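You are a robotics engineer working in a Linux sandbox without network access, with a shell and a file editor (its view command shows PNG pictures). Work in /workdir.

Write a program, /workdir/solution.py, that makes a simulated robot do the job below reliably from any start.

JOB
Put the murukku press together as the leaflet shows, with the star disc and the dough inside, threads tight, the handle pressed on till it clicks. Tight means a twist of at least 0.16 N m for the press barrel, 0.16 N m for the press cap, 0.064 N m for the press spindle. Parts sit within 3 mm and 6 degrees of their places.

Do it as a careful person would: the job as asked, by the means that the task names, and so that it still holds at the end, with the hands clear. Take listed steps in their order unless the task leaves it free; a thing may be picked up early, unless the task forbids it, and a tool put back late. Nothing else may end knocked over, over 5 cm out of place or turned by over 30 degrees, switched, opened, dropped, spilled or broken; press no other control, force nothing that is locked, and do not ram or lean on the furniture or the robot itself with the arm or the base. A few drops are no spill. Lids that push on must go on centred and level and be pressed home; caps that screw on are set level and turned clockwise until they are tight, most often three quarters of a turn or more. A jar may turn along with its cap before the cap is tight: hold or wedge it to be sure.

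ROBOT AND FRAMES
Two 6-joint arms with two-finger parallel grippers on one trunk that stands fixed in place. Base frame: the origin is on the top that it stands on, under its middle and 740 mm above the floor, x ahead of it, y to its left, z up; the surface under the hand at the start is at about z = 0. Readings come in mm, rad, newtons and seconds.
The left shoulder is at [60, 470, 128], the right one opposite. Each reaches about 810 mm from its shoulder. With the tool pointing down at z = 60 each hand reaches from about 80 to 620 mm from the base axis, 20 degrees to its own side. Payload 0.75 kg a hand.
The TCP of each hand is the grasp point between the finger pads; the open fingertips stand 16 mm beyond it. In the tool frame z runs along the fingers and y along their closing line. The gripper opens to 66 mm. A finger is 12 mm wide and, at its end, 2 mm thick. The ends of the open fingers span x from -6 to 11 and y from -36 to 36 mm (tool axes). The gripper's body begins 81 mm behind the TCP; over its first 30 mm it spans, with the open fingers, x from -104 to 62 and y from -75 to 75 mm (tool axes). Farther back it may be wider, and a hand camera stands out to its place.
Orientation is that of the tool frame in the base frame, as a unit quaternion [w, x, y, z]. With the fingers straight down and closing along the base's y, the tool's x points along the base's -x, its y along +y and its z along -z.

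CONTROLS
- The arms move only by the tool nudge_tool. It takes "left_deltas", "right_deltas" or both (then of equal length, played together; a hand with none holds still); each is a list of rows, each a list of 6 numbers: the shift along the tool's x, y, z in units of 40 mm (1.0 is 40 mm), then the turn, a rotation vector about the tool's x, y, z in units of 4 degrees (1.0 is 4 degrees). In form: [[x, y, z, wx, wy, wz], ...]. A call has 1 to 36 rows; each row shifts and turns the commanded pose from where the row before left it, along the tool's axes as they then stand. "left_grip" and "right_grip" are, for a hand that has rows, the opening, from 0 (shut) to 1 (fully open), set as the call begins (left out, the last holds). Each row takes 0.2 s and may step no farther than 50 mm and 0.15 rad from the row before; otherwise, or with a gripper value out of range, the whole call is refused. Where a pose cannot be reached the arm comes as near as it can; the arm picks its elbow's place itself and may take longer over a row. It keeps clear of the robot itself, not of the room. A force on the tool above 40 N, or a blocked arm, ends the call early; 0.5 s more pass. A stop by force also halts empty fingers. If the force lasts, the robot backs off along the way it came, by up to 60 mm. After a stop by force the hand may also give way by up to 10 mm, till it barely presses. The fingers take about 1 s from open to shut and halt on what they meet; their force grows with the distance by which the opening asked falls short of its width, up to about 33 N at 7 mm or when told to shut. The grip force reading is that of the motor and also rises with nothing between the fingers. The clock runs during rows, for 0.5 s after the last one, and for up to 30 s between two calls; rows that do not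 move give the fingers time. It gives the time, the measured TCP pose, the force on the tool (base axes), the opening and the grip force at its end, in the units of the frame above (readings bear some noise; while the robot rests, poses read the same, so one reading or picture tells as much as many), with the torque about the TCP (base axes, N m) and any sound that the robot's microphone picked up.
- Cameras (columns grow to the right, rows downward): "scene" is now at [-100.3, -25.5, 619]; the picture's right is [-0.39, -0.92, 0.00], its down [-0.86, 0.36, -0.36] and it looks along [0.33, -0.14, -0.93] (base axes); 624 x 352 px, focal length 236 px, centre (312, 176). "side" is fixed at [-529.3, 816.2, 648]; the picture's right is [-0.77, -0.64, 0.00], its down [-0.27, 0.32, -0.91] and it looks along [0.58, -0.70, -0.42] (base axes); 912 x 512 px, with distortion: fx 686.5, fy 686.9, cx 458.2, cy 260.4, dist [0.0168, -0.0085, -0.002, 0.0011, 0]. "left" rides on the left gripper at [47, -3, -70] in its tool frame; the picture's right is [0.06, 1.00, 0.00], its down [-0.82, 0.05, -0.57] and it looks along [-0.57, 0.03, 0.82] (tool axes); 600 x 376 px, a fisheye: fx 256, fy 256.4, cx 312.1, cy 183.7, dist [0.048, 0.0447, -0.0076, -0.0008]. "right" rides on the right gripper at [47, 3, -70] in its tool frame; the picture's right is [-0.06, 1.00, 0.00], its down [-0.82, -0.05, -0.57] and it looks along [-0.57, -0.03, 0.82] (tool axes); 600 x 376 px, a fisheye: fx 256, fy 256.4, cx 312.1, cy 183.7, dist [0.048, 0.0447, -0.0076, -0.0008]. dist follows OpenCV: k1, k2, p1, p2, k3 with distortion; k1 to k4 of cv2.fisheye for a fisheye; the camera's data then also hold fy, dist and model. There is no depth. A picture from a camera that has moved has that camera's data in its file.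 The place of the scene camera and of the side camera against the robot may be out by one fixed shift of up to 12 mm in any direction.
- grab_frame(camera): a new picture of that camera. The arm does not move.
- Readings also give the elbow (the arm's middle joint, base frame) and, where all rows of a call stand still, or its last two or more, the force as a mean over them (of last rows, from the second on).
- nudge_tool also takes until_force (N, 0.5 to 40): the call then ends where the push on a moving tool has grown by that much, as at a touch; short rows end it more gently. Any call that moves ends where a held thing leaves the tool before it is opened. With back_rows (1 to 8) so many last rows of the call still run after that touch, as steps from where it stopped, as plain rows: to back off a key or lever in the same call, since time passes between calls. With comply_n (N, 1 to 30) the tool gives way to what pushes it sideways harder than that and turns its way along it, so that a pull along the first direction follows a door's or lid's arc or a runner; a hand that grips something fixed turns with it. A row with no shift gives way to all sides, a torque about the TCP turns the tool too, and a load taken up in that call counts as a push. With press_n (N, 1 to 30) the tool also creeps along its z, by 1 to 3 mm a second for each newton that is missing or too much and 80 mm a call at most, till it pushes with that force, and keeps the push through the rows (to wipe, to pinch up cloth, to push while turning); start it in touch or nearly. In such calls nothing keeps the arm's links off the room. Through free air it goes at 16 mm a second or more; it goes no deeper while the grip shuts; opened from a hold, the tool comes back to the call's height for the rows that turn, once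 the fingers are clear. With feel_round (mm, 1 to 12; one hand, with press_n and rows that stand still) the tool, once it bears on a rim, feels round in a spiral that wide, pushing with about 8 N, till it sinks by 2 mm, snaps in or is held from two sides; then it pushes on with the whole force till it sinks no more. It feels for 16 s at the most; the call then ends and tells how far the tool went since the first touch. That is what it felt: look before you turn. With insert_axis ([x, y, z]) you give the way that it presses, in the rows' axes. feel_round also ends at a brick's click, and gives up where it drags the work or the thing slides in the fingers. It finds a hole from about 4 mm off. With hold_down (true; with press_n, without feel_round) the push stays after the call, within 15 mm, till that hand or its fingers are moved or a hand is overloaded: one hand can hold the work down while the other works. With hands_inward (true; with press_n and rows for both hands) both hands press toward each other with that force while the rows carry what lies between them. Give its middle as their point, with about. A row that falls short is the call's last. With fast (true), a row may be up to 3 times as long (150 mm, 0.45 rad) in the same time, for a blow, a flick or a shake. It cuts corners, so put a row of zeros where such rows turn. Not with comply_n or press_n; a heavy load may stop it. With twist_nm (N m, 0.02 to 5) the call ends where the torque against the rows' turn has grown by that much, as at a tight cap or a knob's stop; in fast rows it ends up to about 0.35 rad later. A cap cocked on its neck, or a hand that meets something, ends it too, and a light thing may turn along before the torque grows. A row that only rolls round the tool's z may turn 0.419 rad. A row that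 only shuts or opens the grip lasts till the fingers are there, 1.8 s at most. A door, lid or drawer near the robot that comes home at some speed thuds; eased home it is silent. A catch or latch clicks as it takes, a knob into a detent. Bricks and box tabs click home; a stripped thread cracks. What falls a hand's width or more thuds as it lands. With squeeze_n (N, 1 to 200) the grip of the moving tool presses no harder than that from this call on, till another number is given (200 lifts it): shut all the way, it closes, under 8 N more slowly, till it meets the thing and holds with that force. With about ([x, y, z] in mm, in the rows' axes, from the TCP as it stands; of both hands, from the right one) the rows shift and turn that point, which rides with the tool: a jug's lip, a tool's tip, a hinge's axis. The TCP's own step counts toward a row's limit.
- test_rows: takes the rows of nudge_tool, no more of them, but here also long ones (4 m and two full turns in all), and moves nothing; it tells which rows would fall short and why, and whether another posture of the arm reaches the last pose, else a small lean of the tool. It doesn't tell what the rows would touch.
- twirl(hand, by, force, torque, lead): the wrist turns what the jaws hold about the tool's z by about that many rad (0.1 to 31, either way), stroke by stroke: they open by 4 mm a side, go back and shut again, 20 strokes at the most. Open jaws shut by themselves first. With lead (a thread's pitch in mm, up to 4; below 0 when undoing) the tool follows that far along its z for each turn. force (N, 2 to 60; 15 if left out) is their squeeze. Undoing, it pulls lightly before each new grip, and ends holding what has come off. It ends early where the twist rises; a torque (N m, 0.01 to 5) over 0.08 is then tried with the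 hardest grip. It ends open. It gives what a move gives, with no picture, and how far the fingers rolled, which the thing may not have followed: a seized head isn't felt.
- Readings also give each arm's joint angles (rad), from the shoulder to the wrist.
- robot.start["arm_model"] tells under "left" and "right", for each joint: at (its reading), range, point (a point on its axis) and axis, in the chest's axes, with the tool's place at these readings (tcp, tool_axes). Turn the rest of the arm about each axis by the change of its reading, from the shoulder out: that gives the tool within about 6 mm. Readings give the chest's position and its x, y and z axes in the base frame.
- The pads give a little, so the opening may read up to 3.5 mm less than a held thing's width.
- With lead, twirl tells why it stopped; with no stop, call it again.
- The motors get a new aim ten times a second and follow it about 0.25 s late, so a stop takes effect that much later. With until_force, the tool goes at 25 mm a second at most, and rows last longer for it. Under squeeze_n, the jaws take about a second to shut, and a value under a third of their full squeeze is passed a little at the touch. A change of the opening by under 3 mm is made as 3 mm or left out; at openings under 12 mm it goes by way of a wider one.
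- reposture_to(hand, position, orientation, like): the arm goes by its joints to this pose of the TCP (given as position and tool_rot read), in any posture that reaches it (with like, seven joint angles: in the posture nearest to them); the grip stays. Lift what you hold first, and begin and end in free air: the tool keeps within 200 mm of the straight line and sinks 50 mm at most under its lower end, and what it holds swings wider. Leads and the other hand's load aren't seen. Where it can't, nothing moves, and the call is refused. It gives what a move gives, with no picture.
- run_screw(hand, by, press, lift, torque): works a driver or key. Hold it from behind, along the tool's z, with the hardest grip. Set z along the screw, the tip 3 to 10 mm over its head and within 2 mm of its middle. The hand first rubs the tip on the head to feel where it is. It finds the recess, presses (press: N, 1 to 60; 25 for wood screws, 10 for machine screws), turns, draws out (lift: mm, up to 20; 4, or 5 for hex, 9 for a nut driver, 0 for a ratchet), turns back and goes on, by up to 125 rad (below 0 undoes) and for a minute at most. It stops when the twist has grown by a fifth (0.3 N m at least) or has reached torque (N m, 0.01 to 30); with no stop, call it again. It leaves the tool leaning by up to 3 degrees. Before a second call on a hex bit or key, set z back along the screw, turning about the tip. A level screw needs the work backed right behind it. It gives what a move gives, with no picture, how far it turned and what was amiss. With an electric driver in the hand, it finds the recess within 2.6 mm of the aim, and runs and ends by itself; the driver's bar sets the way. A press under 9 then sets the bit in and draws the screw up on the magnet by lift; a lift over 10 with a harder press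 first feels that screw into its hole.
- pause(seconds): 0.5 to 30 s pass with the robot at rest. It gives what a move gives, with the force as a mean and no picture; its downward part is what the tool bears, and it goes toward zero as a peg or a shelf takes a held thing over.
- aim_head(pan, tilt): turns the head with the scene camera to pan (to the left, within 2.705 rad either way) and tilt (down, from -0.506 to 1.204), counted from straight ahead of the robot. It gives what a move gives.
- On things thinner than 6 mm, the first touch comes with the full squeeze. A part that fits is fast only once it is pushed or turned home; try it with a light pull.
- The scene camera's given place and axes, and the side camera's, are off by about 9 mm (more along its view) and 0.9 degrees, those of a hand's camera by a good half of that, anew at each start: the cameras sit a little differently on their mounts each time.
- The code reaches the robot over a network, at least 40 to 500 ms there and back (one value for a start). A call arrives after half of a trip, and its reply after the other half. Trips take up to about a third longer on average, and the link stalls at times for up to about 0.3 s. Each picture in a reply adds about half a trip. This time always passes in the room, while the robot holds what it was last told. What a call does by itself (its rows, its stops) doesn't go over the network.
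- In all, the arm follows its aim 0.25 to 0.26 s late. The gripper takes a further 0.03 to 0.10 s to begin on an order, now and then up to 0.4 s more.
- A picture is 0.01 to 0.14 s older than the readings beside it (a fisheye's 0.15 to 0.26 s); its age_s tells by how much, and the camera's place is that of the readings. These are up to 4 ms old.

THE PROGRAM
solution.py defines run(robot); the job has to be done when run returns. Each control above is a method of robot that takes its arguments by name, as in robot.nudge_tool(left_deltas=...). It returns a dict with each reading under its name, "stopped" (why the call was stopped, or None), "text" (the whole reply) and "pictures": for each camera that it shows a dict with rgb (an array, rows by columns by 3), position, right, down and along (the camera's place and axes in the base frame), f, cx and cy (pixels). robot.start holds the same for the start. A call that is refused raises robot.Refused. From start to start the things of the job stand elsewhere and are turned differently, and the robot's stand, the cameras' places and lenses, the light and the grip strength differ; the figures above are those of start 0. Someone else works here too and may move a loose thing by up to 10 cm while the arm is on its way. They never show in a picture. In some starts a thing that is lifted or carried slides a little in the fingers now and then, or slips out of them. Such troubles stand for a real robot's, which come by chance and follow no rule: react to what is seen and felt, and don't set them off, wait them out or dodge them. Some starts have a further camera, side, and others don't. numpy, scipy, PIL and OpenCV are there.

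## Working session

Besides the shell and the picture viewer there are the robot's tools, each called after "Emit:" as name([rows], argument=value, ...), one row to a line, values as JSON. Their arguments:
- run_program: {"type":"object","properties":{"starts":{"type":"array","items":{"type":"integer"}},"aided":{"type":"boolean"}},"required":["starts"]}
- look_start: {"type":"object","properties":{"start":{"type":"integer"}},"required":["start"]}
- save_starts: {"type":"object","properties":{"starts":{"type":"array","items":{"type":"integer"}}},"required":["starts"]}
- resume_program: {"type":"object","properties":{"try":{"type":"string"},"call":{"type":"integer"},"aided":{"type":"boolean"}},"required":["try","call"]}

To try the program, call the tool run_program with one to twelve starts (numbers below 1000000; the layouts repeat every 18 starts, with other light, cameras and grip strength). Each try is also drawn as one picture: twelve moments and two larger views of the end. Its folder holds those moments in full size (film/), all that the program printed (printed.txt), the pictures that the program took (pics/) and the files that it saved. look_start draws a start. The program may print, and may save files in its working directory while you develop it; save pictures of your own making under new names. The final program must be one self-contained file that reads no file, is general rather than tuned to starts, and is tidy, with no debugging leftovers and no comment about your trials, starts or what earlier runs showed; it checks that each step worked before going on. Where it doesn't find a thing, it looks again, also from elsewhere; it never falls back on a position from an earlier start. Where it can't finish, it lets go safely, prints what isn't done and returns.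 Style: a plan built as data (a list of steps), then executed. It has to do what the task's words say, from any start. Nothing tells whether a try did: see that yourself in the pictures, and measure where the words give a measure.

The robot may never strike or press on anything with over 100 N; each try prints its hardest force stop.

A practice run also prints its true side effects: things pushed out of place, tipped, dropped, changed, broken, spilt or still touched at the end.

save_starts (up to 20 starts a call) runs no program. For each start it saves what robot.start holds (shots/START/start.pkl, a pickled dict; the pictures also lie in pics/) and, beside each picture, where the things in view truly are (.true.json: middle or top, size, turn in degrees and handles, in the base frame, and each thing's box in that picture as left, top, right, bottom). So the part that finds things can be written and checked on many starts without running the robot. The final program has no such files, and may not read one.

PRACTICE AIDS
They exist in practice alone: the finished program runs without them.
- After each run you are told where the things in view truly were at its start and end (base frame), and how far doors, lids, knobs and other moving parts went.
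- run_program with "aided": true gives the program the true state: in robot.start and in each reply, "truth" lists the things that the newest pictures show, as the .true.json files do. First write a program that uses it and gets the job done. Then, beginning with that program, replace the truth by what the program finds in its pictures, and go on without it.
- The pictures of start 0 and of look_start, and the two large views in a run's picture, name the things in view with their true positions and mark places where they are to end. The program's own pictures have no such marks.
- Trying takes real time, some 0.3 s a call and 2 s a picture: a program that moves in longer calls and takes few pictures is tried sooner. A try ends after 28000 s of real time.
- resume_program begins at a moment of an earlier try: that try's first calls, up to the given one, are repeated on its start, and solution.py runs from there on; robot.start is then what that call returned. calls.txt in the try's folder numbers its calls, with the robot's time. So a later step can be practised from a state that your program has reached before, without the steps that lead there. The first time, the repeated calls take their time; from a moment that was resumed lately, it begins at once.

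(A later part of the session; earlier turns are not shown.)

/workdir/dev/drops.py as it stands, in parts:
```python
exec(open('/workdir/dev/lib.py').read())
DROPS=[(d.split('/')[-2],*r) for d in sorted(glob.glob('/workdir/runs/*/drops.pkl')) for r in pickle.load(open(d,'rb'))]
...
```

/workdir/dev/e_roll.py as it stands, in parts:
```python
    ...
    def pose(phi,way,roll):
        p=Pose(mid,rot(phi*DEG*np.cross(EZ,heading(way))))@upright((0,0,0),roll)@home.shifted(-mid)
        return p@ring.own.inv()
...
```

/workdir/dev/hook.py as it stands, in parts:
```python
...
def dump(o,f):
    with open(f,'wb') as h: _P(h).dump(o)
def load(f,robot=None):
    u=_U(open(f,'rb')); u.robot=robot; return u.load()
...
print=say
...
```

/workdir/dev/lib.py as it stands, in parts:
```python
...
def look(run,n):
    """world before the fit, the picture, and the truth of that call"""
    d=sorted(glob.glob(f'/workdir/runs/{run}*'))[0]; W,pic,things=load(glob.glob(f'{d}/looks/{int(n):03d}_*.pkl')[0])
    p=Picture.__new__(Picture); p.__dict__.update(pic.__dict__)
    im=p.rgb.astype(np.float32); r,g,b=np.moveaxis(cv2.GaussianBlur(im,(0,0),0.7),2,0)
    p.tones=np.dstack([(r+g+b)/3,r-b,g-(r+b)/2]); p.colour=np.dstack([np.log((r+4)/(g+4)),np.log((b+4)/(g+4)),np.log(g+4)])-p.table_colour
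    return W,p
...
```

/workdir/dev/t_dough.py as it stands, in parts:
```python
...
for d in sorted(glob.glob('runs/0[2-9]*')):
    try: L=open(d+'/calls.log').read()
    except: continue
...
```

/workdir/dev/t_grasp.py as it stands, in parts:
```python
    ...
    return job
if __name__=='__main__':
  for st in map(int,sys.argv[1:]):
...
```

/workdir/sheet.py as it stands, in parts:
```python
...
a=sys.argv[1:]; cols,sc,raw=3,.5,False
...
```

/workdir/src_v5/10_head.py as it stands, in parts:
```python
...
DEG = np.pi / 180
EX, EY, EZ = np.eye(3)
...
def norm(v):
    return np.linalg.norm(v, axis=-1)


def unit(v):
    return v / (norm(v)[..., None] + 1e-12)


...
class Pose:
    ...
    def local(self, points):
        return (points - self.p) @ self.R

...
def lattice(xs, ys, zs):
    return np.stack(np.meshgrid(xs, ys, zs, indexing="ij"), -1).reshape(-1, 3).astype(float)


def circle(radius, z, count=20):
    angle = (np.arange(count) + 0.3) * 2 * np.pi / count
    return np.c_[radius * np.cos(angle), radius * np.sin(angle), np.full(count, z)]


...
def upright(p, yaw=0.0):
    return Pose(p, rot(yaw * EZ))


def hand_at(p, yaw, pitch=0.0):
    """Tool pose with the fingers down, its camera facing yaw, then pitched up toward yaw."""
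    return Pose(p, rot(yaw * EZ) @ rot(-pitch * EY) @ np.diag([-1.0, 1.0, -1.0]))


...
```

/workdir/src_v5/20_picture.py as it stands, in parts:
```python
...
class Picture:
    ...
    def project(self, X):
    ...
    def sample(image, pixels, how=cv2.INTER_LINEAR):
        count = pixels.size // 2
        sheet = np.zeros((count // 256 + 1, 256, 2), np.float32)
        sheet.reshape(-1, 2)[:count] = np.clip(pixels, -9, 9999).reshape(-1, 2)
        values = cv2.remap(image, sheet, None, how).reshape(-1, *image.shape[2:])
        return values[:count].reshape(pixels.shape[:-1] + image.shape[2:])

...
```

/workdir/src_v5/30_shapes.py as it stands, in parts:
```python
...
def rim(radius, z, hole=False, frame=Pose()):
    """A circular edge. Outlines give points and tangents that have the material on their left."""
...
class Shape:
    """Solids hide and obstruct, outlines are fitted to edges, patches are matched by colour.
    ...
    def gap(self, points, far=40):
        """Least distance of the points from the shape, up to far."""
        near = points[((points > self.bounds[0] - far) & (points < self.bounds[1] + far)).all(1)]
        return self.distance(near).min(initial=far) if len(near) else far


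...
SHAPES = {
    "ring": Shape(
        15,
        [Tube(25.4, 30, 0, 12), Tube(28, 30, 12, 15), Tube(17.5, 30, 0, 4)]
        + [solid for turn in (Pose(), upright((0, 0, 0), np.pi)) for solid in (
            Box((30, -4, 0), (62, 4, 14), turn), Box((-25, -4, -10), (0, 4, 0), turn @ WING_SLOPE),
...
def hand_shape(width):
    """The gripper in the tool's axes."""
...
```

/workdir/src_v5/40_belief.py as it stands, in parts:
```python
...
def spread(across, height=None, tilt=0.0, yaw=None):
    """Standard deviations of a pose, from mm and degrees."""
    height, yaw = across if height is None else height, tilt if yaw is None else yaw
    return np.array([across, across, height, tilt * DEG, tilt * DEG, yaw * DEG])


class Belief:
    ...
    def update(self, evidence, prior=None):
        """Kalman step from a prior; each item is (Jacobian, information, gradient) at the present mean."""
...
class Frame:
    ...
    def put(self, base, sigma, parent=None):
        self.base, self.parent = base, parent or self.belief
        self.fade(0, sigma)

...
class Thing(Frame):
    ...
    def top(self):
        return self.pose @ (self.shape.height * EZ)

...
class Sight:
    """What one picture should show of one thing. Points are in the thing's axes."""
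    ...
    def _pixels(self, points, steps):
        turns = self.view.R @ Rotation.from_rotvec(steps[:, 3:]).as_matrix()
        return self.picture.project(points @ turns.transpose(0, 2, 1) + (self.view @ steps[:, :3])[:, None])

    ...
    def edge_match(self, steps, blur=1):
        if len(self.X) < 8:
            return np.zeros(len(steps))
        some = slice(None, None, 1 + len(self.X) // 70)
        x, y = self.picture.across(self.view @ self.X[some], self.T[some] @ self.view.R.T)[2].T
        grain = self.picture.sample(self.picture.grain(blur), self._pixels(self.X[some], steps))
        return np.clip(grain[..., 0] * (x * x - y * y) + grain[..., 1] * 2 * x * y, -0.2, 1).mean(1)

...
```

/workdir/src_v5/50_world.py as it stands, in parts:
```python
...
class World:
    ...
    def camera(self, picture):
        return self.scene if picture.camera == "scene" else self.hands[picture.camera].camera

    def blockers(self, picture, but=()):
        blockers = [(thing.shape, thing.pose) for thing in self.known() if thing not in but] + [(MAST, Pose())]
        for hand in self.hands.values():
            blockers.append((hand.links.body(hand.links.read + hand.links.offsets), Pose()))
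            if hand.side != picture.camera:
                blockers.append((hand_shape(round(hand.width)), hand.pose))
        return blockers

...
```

```bash
cd /workdir && dev/show.sh 034 217 221 250; python sheet.py 034 221@150,50,500,376 -c 1 -s 1; cp v/a.png v/b.png; python sheet.py 030_start29 217@150,50,500,376 -c 1 -s 1; python -c "
import cv2,numpy as np
cv2.imwrite('v/a.png',np.hstack([cv2.imread('v/b.png'),cv2.imread('v/a.png')]))"; cat dev/lib.py; sed -n 140,225p src/40_belief.py; sed -n 250,330p src/50_world.py
```

```text
218 {left: 1, left_grip: 1.0, sq: 200} t=506.2 p=[146.7,-48.0,155.3] f=[-0.1,2.3,-1.0] w=66.0 g=0.1 
219 {left: 2} t=507.4 p=[146.7,-48.0,155.3] f=[-0.1,1.5,-0.8] w=66.0 g=0.0 
220 {left: 5} t=509.3 p=[150.2,-45.4,157.5] f=[-0.5,4.3,-2.2] w=66.0 g=0.0 
  L221_left d=0.4/0.1 barr:0.70[-0.8,3.5,-0.1] cap:0.96[2.4,0.8,-0.5] spin:0.93[1.9,2.9,-0.4] hand:1.00[3.3,3.0,-0.4] pist:0.98[1.3,1.3,-0.9] MISS doug(m1.27,c0.5,f0.27)
>>> @221 M start true [-2.  2.] r2.8 est [-0.1 -0.2] r0.2 False barrel [153. -28.] tilt 0
>>> @221 before [0.2 0. ] d [-0.6 -0.8 -0. ]
>>> @221 no room for the left hand
>>> @221 END t=509.3 cpu=2
import glob,sys,pickle,json,time
for _f in sorted(glob.glob('/workdir/src/*.py')): exec(compile(open(_f).read(),_f,'exec'))
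np.set_printoptions(precision=2,suppress=True,linewidth=170)
TN={'press foot ring':'ring','star disc':'disc','roll of dough':'dough','press piston':'piston','press barrel':'barrel','press cap':'cap','press spindle':'spindle','press handle':'handle','steel saucer':'saucer','spindle holder':'spindle holder','disc holder':'disc holder','murukku press leaflet':'leaflet'}
def truth(T):
    o={}
    for t in T:
        if t['name'] in TN:
            n=TN[t['name']]; p=np.array([*t['centre'][:2],t['foot_top_z'][0]]); y=t['yaw']*DEG
            if n=='leaflet': y+=np.pi/2; p=p-82*heading(y)
            o[n]=upright(p,y)
    return o
def start_truth(st):
    return truth([t for f in glob.glob(f'/workdir/shots/{st}/pics/*.true.json') for t in json.load(open(f))['things']])
def draw(W,pic,sights=None,scale=2,patches=False):
    im=cv2.resize((255*(pic.rgb[...,::-1]/255.)**.75).astype(np.uint8),None,fx=scale,fy=scale,interpolation=cv2.INTER_CUBIC)
    for s in (W.sights if sights is None else sights):
        v=s.camera.pose.inv()@s.thing.pose
        for u in pic.project(v@s.X): cv2.circle(im,tuple(np.round((u+.5)*scale-.5).astype(int)),1,(0,255,0),-1)
        if patches:
            for k,(m,p) in enumerate(s.patches):
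                for u in pic.project(v@p): cv2.circle(im,tuple(np.round((u+.5)*scale-.5).astype(int)),1,[(0,0,255),(255,0,255),(255,255,0),(0,255,255)][k%4],-1)
    return im
_h=open('/workdir/dev/hook.py').read(); exec(_h[:_h.index('REC=None')])
def look(run,n):
    """world before the fit, the picture, and the truth of that call"""
    d=sorted(glob.glob(f'/workdir/runs/{run}*'))[0]; W,pic,things=load(glob.glob(f'{d}/looks/{int(n):03d}_*.pkl')[0])
    p=Picture.__new__(Picture); p.__dict__.update(pic.__dict__)
    im=p.rgb.astype(np.float32); r,g,b=np.moveaxis(cv2.GaussianBlur(im,(0,0),0.7),2,0)
    p.tones=np.dstack([(r+g+b)/3,r-b,g-(r+b)/2]); p.colour=np.dstack([np.log((r+4)/(g+4)),np.log((b+4)/(g+4)),np.log(g+4)])-p.table_colour
    return W,p
def looks(run):
    d=sorted(glob.glob(f'/workdir/runs/{run}*'))[0]; return sorted((int(f.split('/')[-1].split('_')[0]),f.split('_')[-1][:-4]) for f in glob.glob(d+'/looks/*.pkl'))
def polar(W,pic,pose,z,r0,r1,ppm=20):
    """plane z of a thing, unwrapped; the angle begins at the side away from the camera"""
    cam=W.camera(pic).pose; e=pose.local(cam.p); a=np.arctan2(e[1],e[0])+np.pi+np.linspace(0,2*np.pi,720)
    r=np.arange(r0,r1,1/ppm)[:,None]; X=np.stack([r*np.cos(a),r*np.sin(a),0*r*a+z],-1)
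    im=pic.sample(pic.rgb[...,::-1].copy(),pic.project(cam.local(pose@X)),cv2.INTER_CUBIC).copy()
    for k in range(int(np.ceil(r0)),int(r1)+1):
        y=int((k-r0)*ppm); im[y:y+1,::12]=(0,255,0); cv2.putText(im,str(k),(2,y+4),0,.35,(0,255,255),1)
    return im
Thing.fallen=False

class _Robot:
    start=None
def job_at(run,n):
    W,p=look(run,n); j=Job.__new__(Job); j.world=W; j.robot=_Robot(); j.arms={s:Arm(j.robot,W,s) for s in SIDE}
    j.left,j.right,j.ring=j.arms['left'],j.arms['right'],W['ring']; j.wedged=None; j.turned={}; j.origins={}; j.pictures={p.camera:p}
    return j
                if other is not shape:
                    into = at.inv() @ pose
                    ends, start = into @ points, (into @ eye)[None]
                    seen &= ~other.cuts(ends, start, 5 if thing.fallen else 0.3)
                    if around.any():
                        seen &= ~(around & other.cuts(ends + 60 * unit(ends - start), start))
        seen_X, *seen_patches = np.split(seen, np.cumsum([len(X)] + [len(p) for _, p in patches])[:-1])
        self.patches = [(m, p[s]) for (m, p), s in zip(patches, seen_patches) if s.sum() >= 3]
        self.coverage = np.concatenate(seen_patches[:max(len(shape.own), 1)]).mean()
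        outward = unit(np.cross(X - eye, T)) * self.pixel
        free = [~shape.cuts(2 * (X + d * outward) - eye, eye[None], 0) for d in (0.8, 3, -3)]
        seen_X &= free[0] | ~(free[1] | free[2])
        self.X, self.T = X[seen_X], T[seen_X]
        self.fitting = 0.0

    @property
    def telling(self):
        return self.coverage > 0.25 and len(self.X) >= 10 and bool(self.patches)

    def _pixels(self, points, steps):
        turns = self.view.R @ Rotation.from_rotvec(steps[:, 3:]).as_matrix()
        return self.picture.project(points @ turns.transpose(0, 2, 1) + (self.view @ steps[:, :3])[:, None])

    def colour_match(self, steps):
        """From 0 to 1, for each of some steps away from the expected pose."""
        picture = self.picture
        shares = [picture.sample(picture.material(material), self._pixels(points, steps)).mean(1)
                  for material, points in self.patches] or [np.zeros(len(steps))]
        return np.exp(np.log(0.05 + 0.95 * np.array(shares)).mean(0))

    def edge_match(self, steps, blur=1):
        if len(self.X) < 8:
            return np.zeros(len(steps))
        some = slice(None, None, 1 + len(self.X) // 70)
        x, y = self.picture.across(self.view @ self.X[some], self.T[some] @ self.view.R.T)[2].T
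        grain = self.picture.sample(self.picture.grain(blur), self._pixels(self.X[some], steps))
        return np.clip(grain[..., 0] * (x * x - y * y) + grain[..., 1] * 2 * x * y, -0.2, 1).mean(1)

    def search(self, covariance):
        """The step within a covariance that matches best, by ever closer sampling, and its match."""
        random = np.random.default_rng(0)
        values, axes = np.linalg.eigh(covariance)
        root = (axes * np.sqrt(np.maximum(values, 0))).T
        probes = self.patches[0][1]
        width = norm(norm(self._pixels(probes, root) - self._pixels(probes, 0 * root)).mean(1))
        best, scale = np.zeros((1, 6)), 1.4
        while True:
            count = 900 if scale > 1 else 300
            draws = best[random.integers(len(best), size=count)] + scale * random.normal(size=(count, 6))
            draws = np.vstack([best, draws])
            blur = 1 if scale * width < 5 else 2 if scale * width < 12 else 4
            merit = (self.colour_match(draws @ root) + self.edge_match(draws @ root, blur)
                     - 0.006 * (draws ** 2).sum(1))
            best = draws[np.argsort(-merit)[:12]]
            if scale * width < 1.2:
                step = best[:1] @ root
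                return step[0], (self.colour_match(step) + self.edge_match(step))[0]
            scale *= 0.55

    def _evidence(self, X, planes, weights, soft=np.inf):
        view = self.camera.pose.inv() @ self.thing.pose
        points, normals = view @ X, planes @ view.R
        gain = self.picture.focal[0] / norm(points)
        miss = (planes * points).sum(1) * gain
        weights = weights / (1 + (miss / soft) ** 2) ** 2
        A = np.c_[normals * gain[:, None], np.cross(X, normals) * gain[:, None], np.ones(len(X))]
        N, gradient = A.T @ (A * weights[:, None]), A.T @ (miss * weights)
        # Flaws of the shape and the edges' bias limit what a single picture can tell.
        limit = np.eye(7) + N * np.r_[spread(0.15 * self.pixel + 0.05, tilt=0.3), 0.3] ** 2
        N, gradient = np.linalg.solve(limit, N), np.linalg.solve(limit, gradient)
        return (self.thing.relative(self.camera), N[:6, :6], gradient[:6]), miss

    def rough_evidence(self, step):
        """That the thing shows, within a few pixels, as it would after this step."""
        X = np.vstack([self.X, self.patches[0][1]])
        X = X[np.linspace(0, len(X) - 1, 12).astype(int)]
        rays = self.view @ (Pose().moved(step) @ X)
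        planes = np.vstack([unit(np.cross(rays, axis)) for axis in (EX, EY)])
        return self._evidence(np.vstack([X, X]), planes, np.full(len(planes), 1 / 9))[0]

    def edge_evidence(self, reach):
        self.view = self.camera.pose.inv() @ self.thing.pose
        planes, weights = self.picture.edges(self.view @ self.X, self.T @ self.view.R.T, reach)
        evidence, miss = self._evidence(self.X, planes, weights, soft=0.7 * reach)
        self.fitting = np.mean((abs(miss) < 1) * weights)
        return evidence
        if thing.fallen and thing.missed:
            self.seek_again(thing, picture, 250)
            return
        match = self.allow_for(thing, picture, lambda: thing.unsettle(6, 8))
        if thing.missed if match is None else match < self.SURE:
            self.seek_again(thing, picture, least=(match or 0) + 0.2)

    def fit(self, picture, things, blockers):
        """Correct the belief by the outlines of some things. Gives those that fit."""
        belief, camera = self.belief, self.camera(picture)
        prior = belief.x.copy(), belief.P.copy()
        sights = [Sight(thing, picture, camera, blockers) for thing in things]
        found = []
        for first in sorted(sights, key=lambda sight: -sight.coverage * len(sight.X)):
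            thing = first.thing
            sight = Sight(thing, picture, camera, blockers) if first.telling else first
            if sight.telling:
                J = thing.relative(camera)
                step, match = sight.search(J @ belief.P @ J.T)
                if match > self.MATCH:
                    belief.update([sight.rough_evidence(step)])
                    found.append(thing)
                elif sight.coverage > 0.6:
                    thing.missed = True
        while True:
            sights = [Sight(thing, picture, camera, blockers) for thing in found]
            sights = [sight for sight in sights if len(sight.X) >= 10]
            for reach in (4, 3, 2, 2, 2):
                belief.update([sight.edge_evidence(reach) for sight in sights], prior)
            found = [sight.thing for sight in sights if sight.fitting > self.FITTING]
            if len(found) == len(sights):
                break
        for thing in found:
            thing.missed = False
        return found

    def likely_poses(self, thing, shape, picture, spots):
        """The few poses, resting on some of the spots, whose colours match the picture best."""
        eye, leaflet = self.camera(picture).pose, self["leaflet"]
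        patches = shape.patches if thing.as_found else shape.own
        spots = spots[picture.over_table(picture.project(eye.local(spots)))]
        if leaflet.base:
            # What shows against the leaflet may be one of its drawings.
            behind = 2 * (spots + shape.rest @ shape.middle) - eye.p
            spots = spots[~leaflet.shape.cuts(leaflet.pose.local(behind), leaflet.pose.local(eye.p)[None])]
        if isinstance(shape, Toppled):
            near = picture.project(eye.local(spots[:, None] + circle(18, (shape.rest @ shape.middle)[2], 12)))
            spots = spots[picture.sample(picture.material(patches[0][0]), near).max(1) > 0.5]
            yaws = np.arange(0, 360, 7.5) * DEG
        elif shape.period:
            yaws = np.arange(-90, 90, 7.5) * DEG
        else:
            yaws = [thing.pose.yaw if thing.base else 0.0]
        candidates = []
        for yaw in yaws:
            left, merit, turn = spots, np.zeros(len(spots)), upright((0, 0, 0), yaw) @ shape.rest
            for material, points in patches:
                pixels = picture.project(eye.local(left)[:, None] + (turn @ points[::1 + len(points) // 13]) @ eye.R)
                merit = merit + np.log(0.1 + picture.sample(picture.material(material), pixels).mean(1))
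                keep = np.argsort(-merit)[:max(300, (merit > merit.max(initial=-9) - 0.9).sum())]
                left, merit = left[keep], merit[keep]
            candidates += [(m, turn.shifted(p)) for m, p in zip(merit[:150], left)]
        poses = []
        for _, pose in sorted(candidates, key=lambda candidate: -candidate[0]):
            if len(poses) < 6 and all(norm(pose.p - other.p) > 20 for other in poses):
                poses.append(pose)
        return poses

    def discover(self, thing, picture, centre, reach, height=None, least=0):
        """Seek a thing round a centre, at a given height or on whatever is there. Tells if it was found."""
        camera, group, standing = self.camera(picture), self.group(thing), SHAPES[thing.name]
        blockers = self.blockers(picture, but=group)
        pitch = 6 if norm(standing.patches[0][1]).max() > 80 else 3
        spots = lattice(*[np.arange(c - reach, c + reach, pitch) for c in centre[:2]], [height or 0])
        spots = spots[norm(spots[:, :2] - centre[:2]) < reach]
        if height is None and thing.name not in self.SUPPORTS:
            spots[:, 2] = self.ground(spots)
        for other, at in () if height else blockers:
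            spots = spots[other.distance(at.local(spots + 3 * EZ)) > -1]
        shapes = [standing] + (toppled(thing.name) if thing.fallen else [])
        if thing.name == "spindle":
```

View /workdir/v/a.png

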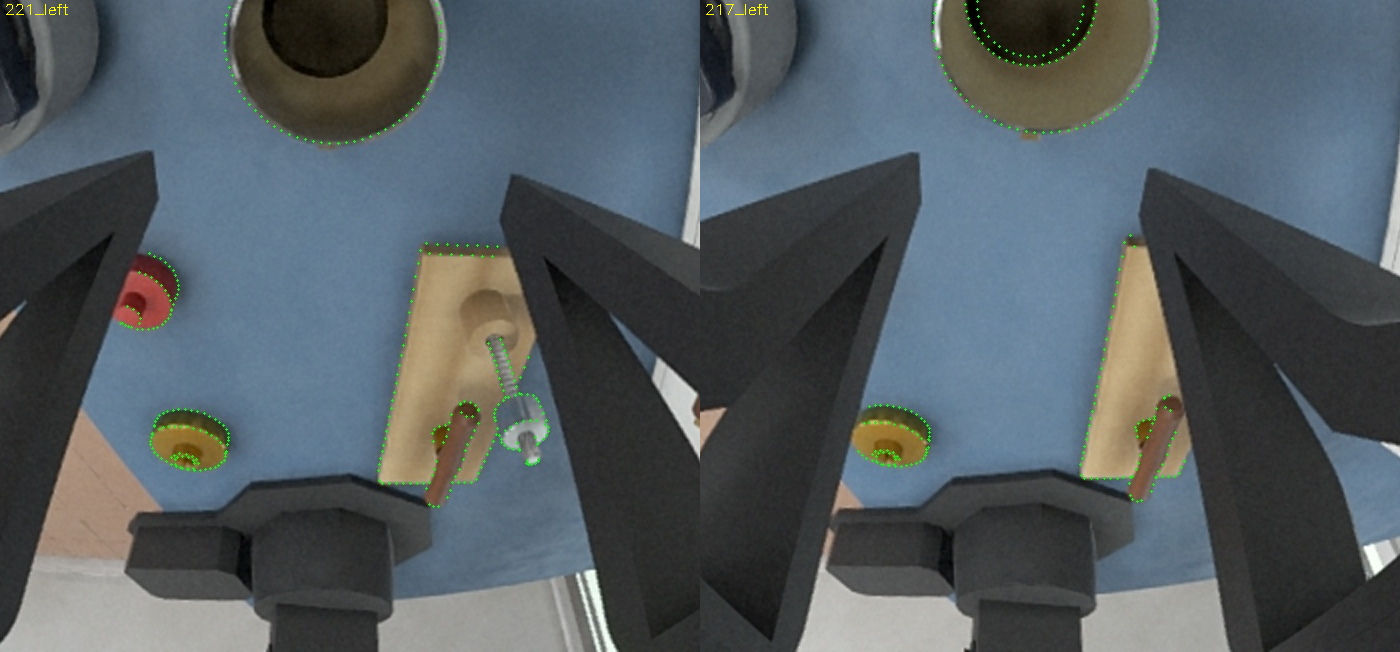

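```bash
cd /workdir && cat > dev/t_off.py <<'E'
exec(open('/workdir/dev/lib.py').read())
import re
def offset(W,p,r=18.7,z=66):
    dough,barrel,ring=W['dough'],W['barrel'],W['ring']
    dough.put(upright(ring.pose.local(barrel.top)*(1,1,0)+7*EZ,0),spread(.3,tilt=.2),ring)
    shape=Shape(70,dough.shape.solids,[rim(r,z)],[(m,q) for m,q in dough.shape.own])
    s=Sight(dough,p,W.camera(p),W.blockers(p,but=[dough]),shape)
    steps=lattice(*[np.arange(-4.5,4.6,.25)]*2,[0]); steps=steps[norm(steps)<4.6]
    m=s.edge_match(np.c_[steps,0*steps]); k=np.argmax(m)
    far=m[norm(steps-steps[k])>1.5].max()
    return ring.pose.R@steps[k],m[k],far,len(s.X),s
if __name__=='__main__':
  ims=[]
  for d in sorted(glob.glob('runs/02[6-9]*')+glob.glob('runs/03[01]*')):
    try: L=open(d+'/calls.log').read()
    except: continue
    for n,x,y,a,b in re.findall(r'>>> @(\d+) inspect dough .*doug@\d+ \[(-?\d+), (-?\d+)\] yaw\S+ z\d+ t\d+ ring@\d+ \[(-?\d+), (-?\d+)\]',L):
        try: W,p=look(d[5:]+'/'*0,int(n)) if len(glob.glob(d+'*'))==1 or True else None
        except Exception as e: print(d,'skip',type(e)); continue
        W['dough'].enclosed=True
        W.update(p,[W['ring']])
        t=np.array([int(x)-int(a),int(y)-int(b)])
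        o,m,far,k,s=offset(W,p)
        print(d[5:],t,o[:2],'err',o[:2]-t,'r%.1f'%norm(o),'m%.2f %.2f'%(m,far),k)
        st=np.r_[o@W['ring'].pose.R,0,0,0][None]; u=s._pixels(s.X,st)[0]; c=p.project(W.camera(p).pose.local(W['barrel'].top[None]))[0]
        im=cv2.resize((255*(p.rgb[...,::-1]/255.)**.6).astype(np.uint8),None,fx=2,fy=2,interpolation=cv2.INTER_CUBIC)
        for q in u[::2]: cv2.circle(im,tuple(np.round(q*2+.5).astype(int)),1,(0,255,0),-1)
        ims.append(cv2.getRectSubPix(im,(230,230),(float(2*c[0]),float(2*c[1]-20))))
  ims+=[ims[0]*0]*(-len(ims)%6)
  cv2.imwrite('v/a.png',np.vstack([np.hstack(ims[k:k+6]) for k in range(0,len(ims),6)]))
E
OMP_NUM_THREADS=1 python dev/t_off.py
```

```text
026_start1 [-1  2] [-1.   2.3] err [-0.   0.3] r2.5 m0.75 0.54 45
026_start10 [1 0] [ 0.2 -0.1] err [-0.8 -0.1] r0.2 m0.65 0.52 55
026_start3 [-3  2] [-3.2  2.3] err [-0.2  0.3] r4.0 m0.75 0.59 54
026_start4 [ 3 -1] [ 2.1 -0.2] err [-0.9  0.8] r2.1 m0.72 0.56 44
026_start6 [-1  2] [-1.6  1.8] err [-0.6 -0.2] r2.4 m0.69 0.49 55
026_start7 [ 2 -2] [ 1.7 -2.1] err [-0.3 -0.1] r2.7 m0.62 0.49 54
026_start8 [-1 -2] [-0.9 -1.5] err [0.1 0.5] r1.8 m0.64 0.48 48
028_start11 [ 2 -2] [ 1.8 -2.2] err [-0.2 -0.2] r2.9 m0.60 0.47 48
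028_start12 [-3  0] [-2.4  0.8] err [0.6 0.8] r2.5 m0.75 0.64 45
028_start14 [0 2] [-0.2  2.1] err [-0.2  0.1] r2.1 m0.72 0.49 53
028_start15 [1 0] [-0.4  2.8] err [-1.4  2.8] r2.8 m0.47 0.46 49
028_start16 [ 3 -1] [ 2.4 -0.7] err [-0.6  0.3] r2.5 m0.48 0.41 50
028_start17 [ 2 -3] [ 1.6 -2.8] err [-0.4  0.2] r3.2 m0.55 0.54 54
029_start0 [ 0 -1] [-1.3  1.6] err [-1.3  2.6] r2.1 m0.60 0.56 45
029_start3 [ 0 -2] [-0.7 -1. ] err [-0.7  1. ] r1.2 m0.71 0.53 52
030_start18 [-1  3] [-0.9  3.2] err [0.1 0.2] r3.4 m0.74 0.57 48
030_start19 [ 3 -1] [ 2.8 -1.7] err [-0.2 -0.7] r3.3 m0.72 0.53 45
030_start20 [0 0] [-0.5 -0.1] err [-0.5 -0.1] r0.6 m0.73 0.53 55
030_start24 [-1  0] [-0.4  0.8] err [0.6 0.8] r0.9 m0.67 0.47 55
030_start27 [0 0] [-2.7  2.2] err [-2.7  2.2] r3.5 m0.46 0.43 46
030_start29 [-2  2] [-2.9  2. ] err [-0.9 -0. ] r3.5 m0.75 0.54 54
030_start31 [-2  0] [-3.2  0.1] err [-1.2  0.1] r3.3 m0.62 0.53 47
030_start33 [ 2 -2] [ 4.6 -0.1] err [2.6 1.9] r4.6 m0.50 0.48 54
031_start19 [ 1 -2] [ 1.  -2.1] err [-0.  -0.1] r2.3 m0.69 0.53 49
031_start19 [2 1] [1.8 2.1] err [-0.2  1.1] r2.8 m0.73 0.53 47
031_start19 [-2  2] [-2.7  2.5] err [-0.7  0.5] r3.7 m0.73 0.59 47
031_start19 [-1 -2] [-1.4 -2.5] err [-0.4 -0.5] r2.9 m0.61 0.52 47
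031_start19 [-4 -1] [-3.4 -0.2] err [0.6 0.8] r3.4 m0.75 0.59 47
031_start19 [-3  1] [-3.4  2.9] err [-0.4  1.9] r4.5 m0.75 0.54 45
031_start24 [3 1] [2.2 0.8] err [-0.8 -0.2] r2.3 m0.67 0.54 56
```

View /workdir/v/a.png

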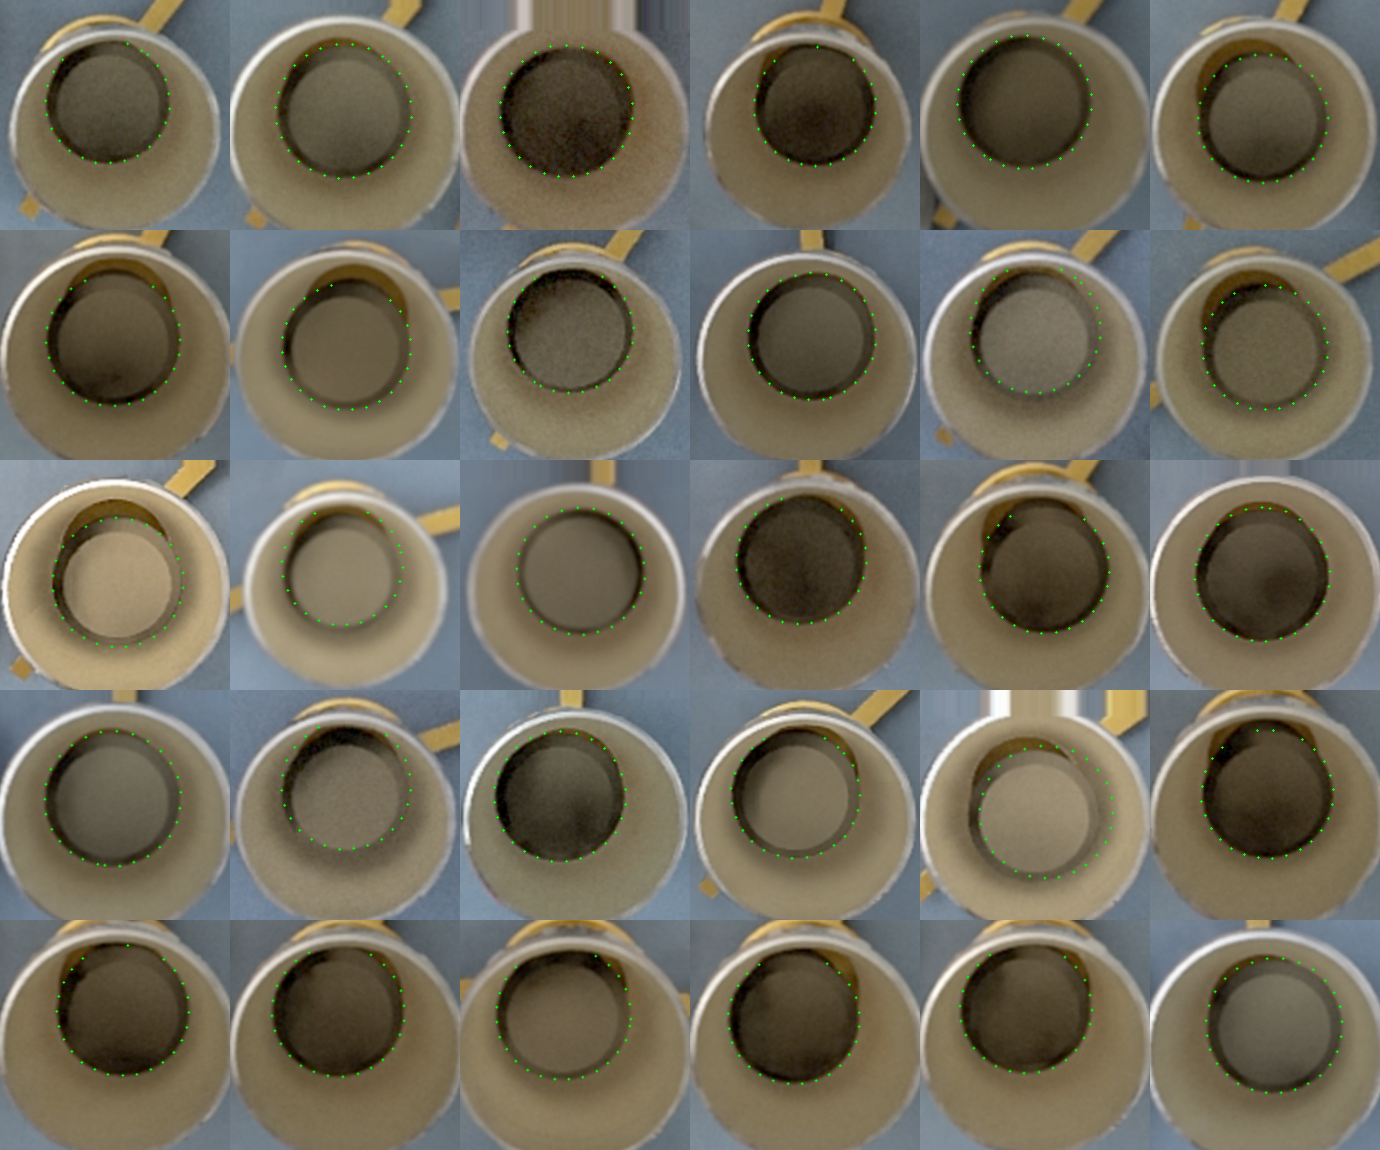

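```bash
cd /workdir && sed -n 1,75p src/20_picture.py; cat > dev/t_off2.py <<'E'
exec(open('/workdir/dev/lib.py').read())
import re,os
f='/tmp/offs.pkl'
if not os.path.exists(f):
  D=[]
  for d in sorted(glob.glob('runs/02[6-9]*')+glob.glob('runs/03[01]*')):
    try: L=open(d+'/calls.log').read()
    except: continue
    for n,x,y,a,b in re.findall(r'>>> @(\d+) inspect dough .*doug@\d+ \[(-?\d+), (-?\d+)\] yaw\S+ z\d+ t\d+ ring@\d+ \[(-?\d+), (-?\d+)\]',L):
        W,p=look(d[5:],int(n)); W['dough'].enclosed=True; W.update(p,[W['ring']]); p.maps={}
        D.append((d[5:],np.array([int(x)-int(a),int(y)-int(b)]),p,W.camera(p).pose,W['barrel'].top))
  pickle.dump(D,open(f,'wb'))
D=pickle.load(open(f,'rb'))
def offset(p,cam,top,dz=0,clip=.1,w=1.0):
    offs=lattice(*[np.arange(-4.5,4.6,.25)]*2,[0]); offs=offs[norm(offs)<4.6]
    def tone(r,z): return np.log(4+p.sample(p.tones[...,0],p.project(cam.local(top+offs[:,None]+circle(r,z+dz-105,48)))))
    m=sum(np.tanh((tone(a,z)-tone(b,z))/clip).mean(1) for a,b,z in ((14.9-w,14.9+w,70.3),(18.7+w,18.7-w,66)))
    k=np.argmax(m); return offs[k],m[k],m[norm(offs-offs[k])>1.5].max()
for kw in (dict(),dict(clip=.3),dict(clip=.2,w=.7),dict(clip=.2,dz=1),dict(clip=.2,dz=-1),dict(clip=.2,dz=-2)):
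    E=[];M=[]
    for n,t,p,cam,top in D:
        o,m,far=offset(p,cam,top,**kw); u=unit((cam.p-top)[:2]); e=o[:2]-t; E.append([e@u,u[0]*e[1]-u[1]*e[0]]); M.append((m,m-far))
    E=np.array(E); print(kw,'mean',E.mean(0),'sd',E.std(0),'max',norm(E).max().round(1),'m',np.min(M,0))
print(np.sort([norm(offset(p,cam,top,clip=.2)[0]).round(1) for n,t,p,cam,top in D]))
E
OMP_NUM_THREADS=1 python dev/t_off2.py
```

```text
# ---------------------------------------------------------------------------------------------
# Pictures
# ---------------------------------------------------------------------------------------------

def band(x, a, b, c, d):
    return ramp(x, a, b) * ramp(x, d, c)


# How well a pixel fits a material, from log(R/G), log(B/G) and log(G), each less the table's.
MATERIALS = {
    "table": lambda a, b, g: band(a, -0.2, -0.1, 0.1, 0.2) * ramp(b, -0.22, -0.1) * ramp(g, -1.0, -0.6),
    "brass": lambda a, b, g: band(a, 0.05, 0.15, 0.68, 0.82) * ramp(b, -0.5, -0.72),
    "yellow": lambda a, b, g: band(a, 0.05, 0.15, 0.65, 0.78) * ramp(b, -0.65, -0.85),
    "red": lambda a, b, g: ramp(a, 0.6, 0.85) * ramp(b, -0.62, -0.45),
    "orange": lambda a, b, g: band(a, 0.5, 0.65, 1.0, 1.15) * ramp(b, -0.4, -0.55),
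    "brown": lambda a, b, g: band(a, 0.5, 0.62, 1.05, 1.25) * ramp(g, 0.1, -0.15) * ramp(b, -0.9, -0.7),
    "wood": lambda a, b, g: band(a, 0.25, 0.35, 0.58, 0.7) * band(b, -0.9, -0.75, -0.4, -0.28),
    "dough": lambda a, b, g: band(a, 0.1, 0.2, 0.43, 0.53) * band(b, -0.8, -0.66, -0.42, -0.3),
    "grey": lambda a, b, g: (band(a, 0.06, 0.15, 0.32, 0.42) * band(b, -0.48, -0.36, -0.12, -0.04)
                             * ramp(g, -0.6, -0.25)),
    "steel": lambda a, b, g: band(a, 0.07, 0.13, 0.32, 0.4) * band(b, -0.42, -0.34, -0.11, -0.05) * ramp(g, -1.2, -0.8),
    "white": lambda a, b, g: band(a, 0.06, 0.15, 0.34, 0.42) * ramp(b, -0.45, -0.36) * ramp(g, 0.2, 0.4),
    "dark": lambda a, b, g: ramp(g, -0.3, -0.8) * ramp(a, 0.5, 0.35),
    "lit": lambda a, b, g: ramp(g, -0.75, -0.35),
    "bright": lambda a, b, g: ramp(g, -0.1, 0.3),
    "cool": lambda a, b, g: ramp(b, -0.5, -0.35) * ramp(a, 0.5, 0.38),
}


class Picture:
    """One camera frame: its lens, its colours and its edges. Points are in the camera's axes."""

    def __init__(self, camera, data, table_colour=None):
        self.camera, self.rgb = camera, data["rgb"]
        self.height, self.width = self.rgb.shape[:2]
        self.lens = np.array(data["dist"]) if data.get("model") == "fisheye" else None
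        self.focal = np.array([data["f"], data.get("fy", data["f"])])
        self.centre = np.array([data["cx"], data["cy"]])
        axes = np.stack([data["right"], data["down"], data["along"]], 1)
        self.given = Pose(data["position"], Rotation.from_matrix(axes).as_matrix())
        image = self.rgb.astype(np.float32)
        r, g, b = np.moveaxis(cv2.GaussianBlur(image, (0, 0), 0.7), 2, 0)
        self.tones = np.dstack([(r + g + b) / 3, r - b, g - (r + b) / 2])
        colour = np.dstack([np.log((r + 4) / (g + 4)), np.log((b + 4) / (g + 4)), np.log(g + 4)])
        downward = self.given.R[2, 2] < -0.55 or table_colour is None
        self.table_colour = self._table_colour(colour, table_colour) if downward else table_colour
        self.colour = colour - self.table_colour
        self.maps = {}
        self.usable = np.zeros((self.height, self.width), np.uint8)
        self.usable[3:-3, 3:-3] = 1
        if self.lens is not None:
            rows, columns = np.indices(self.usable.shape)
            self.usable[np.hypot(columns - self.centre[0], rows - self.centre[1]) > 285] = 0

    @staticmethod
    def _table_colour(colour, earlier):
        """The table top is the bluest large surface; it serves as the white balance."""
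        pixels = colour[::3, ::3].reshape(-1, 3)
        pixels = pixels[pixels[:, 2] > 3.8]
        blueness = pixels[:, 1] - pixels[:, 0]
        level = np.percentile(blueness, 95) if len(pixels) else 0
        if level < 0.12:
            return np.float32([-0.19, 0.15, 4.6]) if earlier is None else earlier
        return np.median(pixels[abs(blueness - level + 0.03) < 0.08], axis=0)

    def material(self, name):
        """How well each pixel fits one of the materials in "a|b", or none of those in "~a|b"."""
        if name.startswith("~"):
            return 1 - self.material(name[1:])
        if name not in self.maps:
            channels = np.moveaxis(self.colour, 2, 0)
            fits = [MATERIALS[m](*channels) for m in name.split("|")]
            self.maps[name] = np.max(fits, axis=0).astype(np.float32)
        return self.maps[name]

{} mean [0.7 0.2] sd [0.7 0.6] max 2.5 m [1.4 0. ]
{'clip': 0.3} mean [0.6 0.2] sd [0.7 0.6] max 2.3 m [1.1 0.1]
{'clip': 0.2, 'w': 0.7} mean [0.5 0.2] sd [0.7 0.6] max 2.3 m [1.2 0.1]
{'clip': 0.2, 'dz': 1} mean [0.7 0.2] sd [0.7 0.6] max 2.2 m [1.3 0. ]
{'clip': 0.2, 'dz': -1} mean [0.5 0.2] sd [0.7 0.6] max 2.2 m [1.2 0. ]
{'clip': 0.2, 'dz': -2} mean [0.3 0.1] sd [0.8 0.6] max 2.2 m [1.2 0. ]
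[0.2 0.2 0.6 0.7 0.7 0.7 0.8 0.9 1.1 1.8 2.  2.  2.1 2.1 2.2 2.2 2.4 2.5 2.5 2.8 2.9 3.1 3.2 3.6 3.6 3.6 3.8 3.8 4.4 4.4]
```

```bash
cd /workdir && cat >> dev/t_off2.py <<'E'
def mouth(p,cam,top,a=22.3,b=23.8,clip=.3):
    offs=lattice(*[np.arange(-2,2.1,.2)]*2,[0])
    def tone(r): return np.log(4+p.sample(p.tones[...,0],p.project(cam.local(top+offs[:,None]+circle(r,0,48)))))
    m=np.tanh((tone(b)-tone(a))/clip).mean(1); k=np.argmax(m); return offs[k]
for n,t,p,cam,top in D:
    o=offset(p,cam,top,clip=.2,w=.7)[0]; u=unit((cam.p-top)[:2]); M=np.array([u,[-u[1],u[0]]])
    print(n,'true',M@t,'err',M@(o[:2]-t),'mouth',M@mouth(p,cam,top)[:2],'cam',(cam.p-top)[:2]@u//1,(cam.p-top)[2]//1)
E
OMP_NUM_THREADS=1 python dev/t_off2.py | tail -30
```

```text
026_start1 true [2.2 0.4] err [-0.1 -0.2] mouth [-1.1  0.5] cam 24.0 121.0
026_start10 true [-0.2 -1. ] err [0.2 1. ] mouth [-0.6  0.3] cam 18.0 108.0
026_start3 true [0.8 3.5] err [-0.2  0.5] mouth [0.3 0.8] cam 14.0 113.0
026_start4 true [-0.1 -3.2] err [0.7 1.2] mouth [-1.2 -0.3] cam 27.0 123.0
026_start6 true [2.2 0.4] err [-0.1  0.6] mouth [-0.2  0.1] cam 20.0 109.0
026_start7 true [-2.6 -1. ] err [0.5 0.6] mouth [-0.8  0.6] cam 20.0 113.0
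026_start8 true [-2.  1.] err [ 1.2 -0.5] mouth [-1.2 -0.2] cam 22.0 108.0
028_start11 true [-2.8  0.4] err [0.8 0.2] mouth [0. 0.] cam 22.0 113.0
028_start12 true [2.4 1.8] err [-0.7 -1.1] mouth [-0.4  0.2] cam 24.0 118.0
028_start14 true [1.9 0.5] err [-0.3  0.2] mouth [-0.3 -0.3] cam 19.0 117.0
028_start15 true [-0.4 -0.9] err [0.5 0.6] mouth [-0.3  0.3] cam 22.0 114.0
028_start16 true [-2.9 -1.3] err [0.7 0.3] mouth [-0.1  0.1] cam 21.0 118.0
028_start17 true [-3.5 -0.9] err [0.8 0. ] mouth [-0.1  0.3] cam 18.0 112.0
029_start0 true [-0.8  0.6] err [ 0.4 -0.3] mouth [-0.2  0.1] cam 23.0 127.0
029_start3 true [1.7 1.1] err [-0.4 -1.2] mouth [-0.1 -0.3] cam 17.0 118.0
030_start18 true [1.9 2.5] err [-0.4 -0.3] mouth [-0.4 -0.5] cam 22.0 114.0
030_start19 true [-1.2 -2.9] err [-0.5  0.3] mouth [-0.8 -0.5] cam 26.0 112.0
030_start20 true [0. 0.] err [-0.3  0.5] mouth [-0.6  0.1] cam 16.0 110.0
030_start24 true [0.1 1. ] err [ 0.7 -0.6] mouth [-1.   0.3] cam 17.0 108.0
030_start27 true [0. 0.] err [0.5 0.2] mouth [-0.1  0.4] cam 24.0 115.0
030_start29 true [2. 2.] err [0.  0.7] mouth [-0.8  0.6] cam 19.0 114.0
030_start31 true [0.6 1.9] err [0.7 0.6] mouth [-0.1  0.3] cam 22.0 115.0
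030_start33 true [-2.8 -0.6] err [0. 0.] mouth [-0.2  0.4] cam 14.0 111.0
031_start19 true [-2.1 -0.8] err [1.8 0.1] mouth [-1.6 -0. ] cam 27.0 105.0
031_start19 true [ 0.9 -2.1] err [1.5 0.4] mouth [ 0.6 -0.4] cam 27.0 106.0
031_start19 true [2.1 1.9] err [0.8 0.2] mouth [-1.  -0.2] cam 25.0 106.0
031_start19 true [0.7 2.1] err [0.8 1.1] mouth [-1.1  0.8] cam 25.0 103.0
031_start19 true [-0.7  4.1] err [ 1.7 -0.9] mouth [-1.  -0.1] cam 25.0 106.0
031_start19 true [1.1 3. ] err [2.3 0.2] mouth [-0.2  0. ] cam 26.0 108.0
031_start24 true [ 0.9 -3. ] err [0. 1.] mouth [-1.   0.2] cam 17.0 103.0
```

```bash
cd /workdir && cat > /tmp/t.py <<'E'
exec(open('/workdir/dev/lib.py').read())
H=hand_shape(66)
for z in (40,46,52):
  for pitch in (0,10,20,30,-15,-30):
    for x in (0,):
      T=hand_at((0,0,z),0,pitch*DEG)
      print(z,pitch,'barrel',[round(Shape(0,[s]).gap(T.local(SHAPES['barrel'].surface+7*EZ))) for s in H.solids[::2]+H.solids[-3::2]],'low',(T@H.surface)[:,2].min().round())
E
python /tmp/t.py
```

```text
40 0 barrel [8, 8, 8, 12, 14, 9, 1, 23, 40] low 24.0
40 10 barrel [8, 8, 8, 12, 14, 6, 11, 25, 37] low 22.0
40 20 barrel [8, 8, 8, 12, 14, 5, 22, 24, 36] low 21.0
40 30 barrel [8, 8, 8, 12, 14, 7, 29, 21, 38] low 21.0
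40 -15 barrel [8, 8, 8, 12, 14, 5, -1, 25, 36] low 23.0
40 -30 barrel [8, 8, 8, 13, 16, 7, 4, 40, 38] low 24.0
46 0 barrel [8, 8, 8, 12, 14, 15, 1, 29, 40] low 30.0
46 10 barrel [8, 8, 8, 12, 14, 12, 13, 31, 40] low 28.0
46 20 barrel [8, 8, 8, 12, 14, 11, 21, 30, 40] low 27.0
46 30 barrel [8, 8, 8, 12, 15, 12, 30, 27, 40] low 27.0
46 -15 barrel [8, 8, 8, 12, 14, 11, 5, 29, 40] low 29.0
46 -30 barrel [8, 8, 8, 12, 16, 12, 6, 40, 40] low 30.0
52 0 barrel [8, 8, 8, 12, 15, 21, 4, 35, 40] low 36.0
52 10 barrel [8, 8, 8, 12, 15, 18, 12, 37, 40] low 34.0
52 20 barrel [8, 8, 8, 12, 15, 16, 21, 36, 40] low 33.0
52 30 barrel [8, 8, 8, 12, 15, 17, 29, 33, 40] low 33.0
52 -15 barrel [8, 8, 8, 12, 15, 17, 10, 33, 40] low 35.0
52 -30 barrel [8, 8, 8, 13, 16, 17, 10, 40, 40] low 36.0
```

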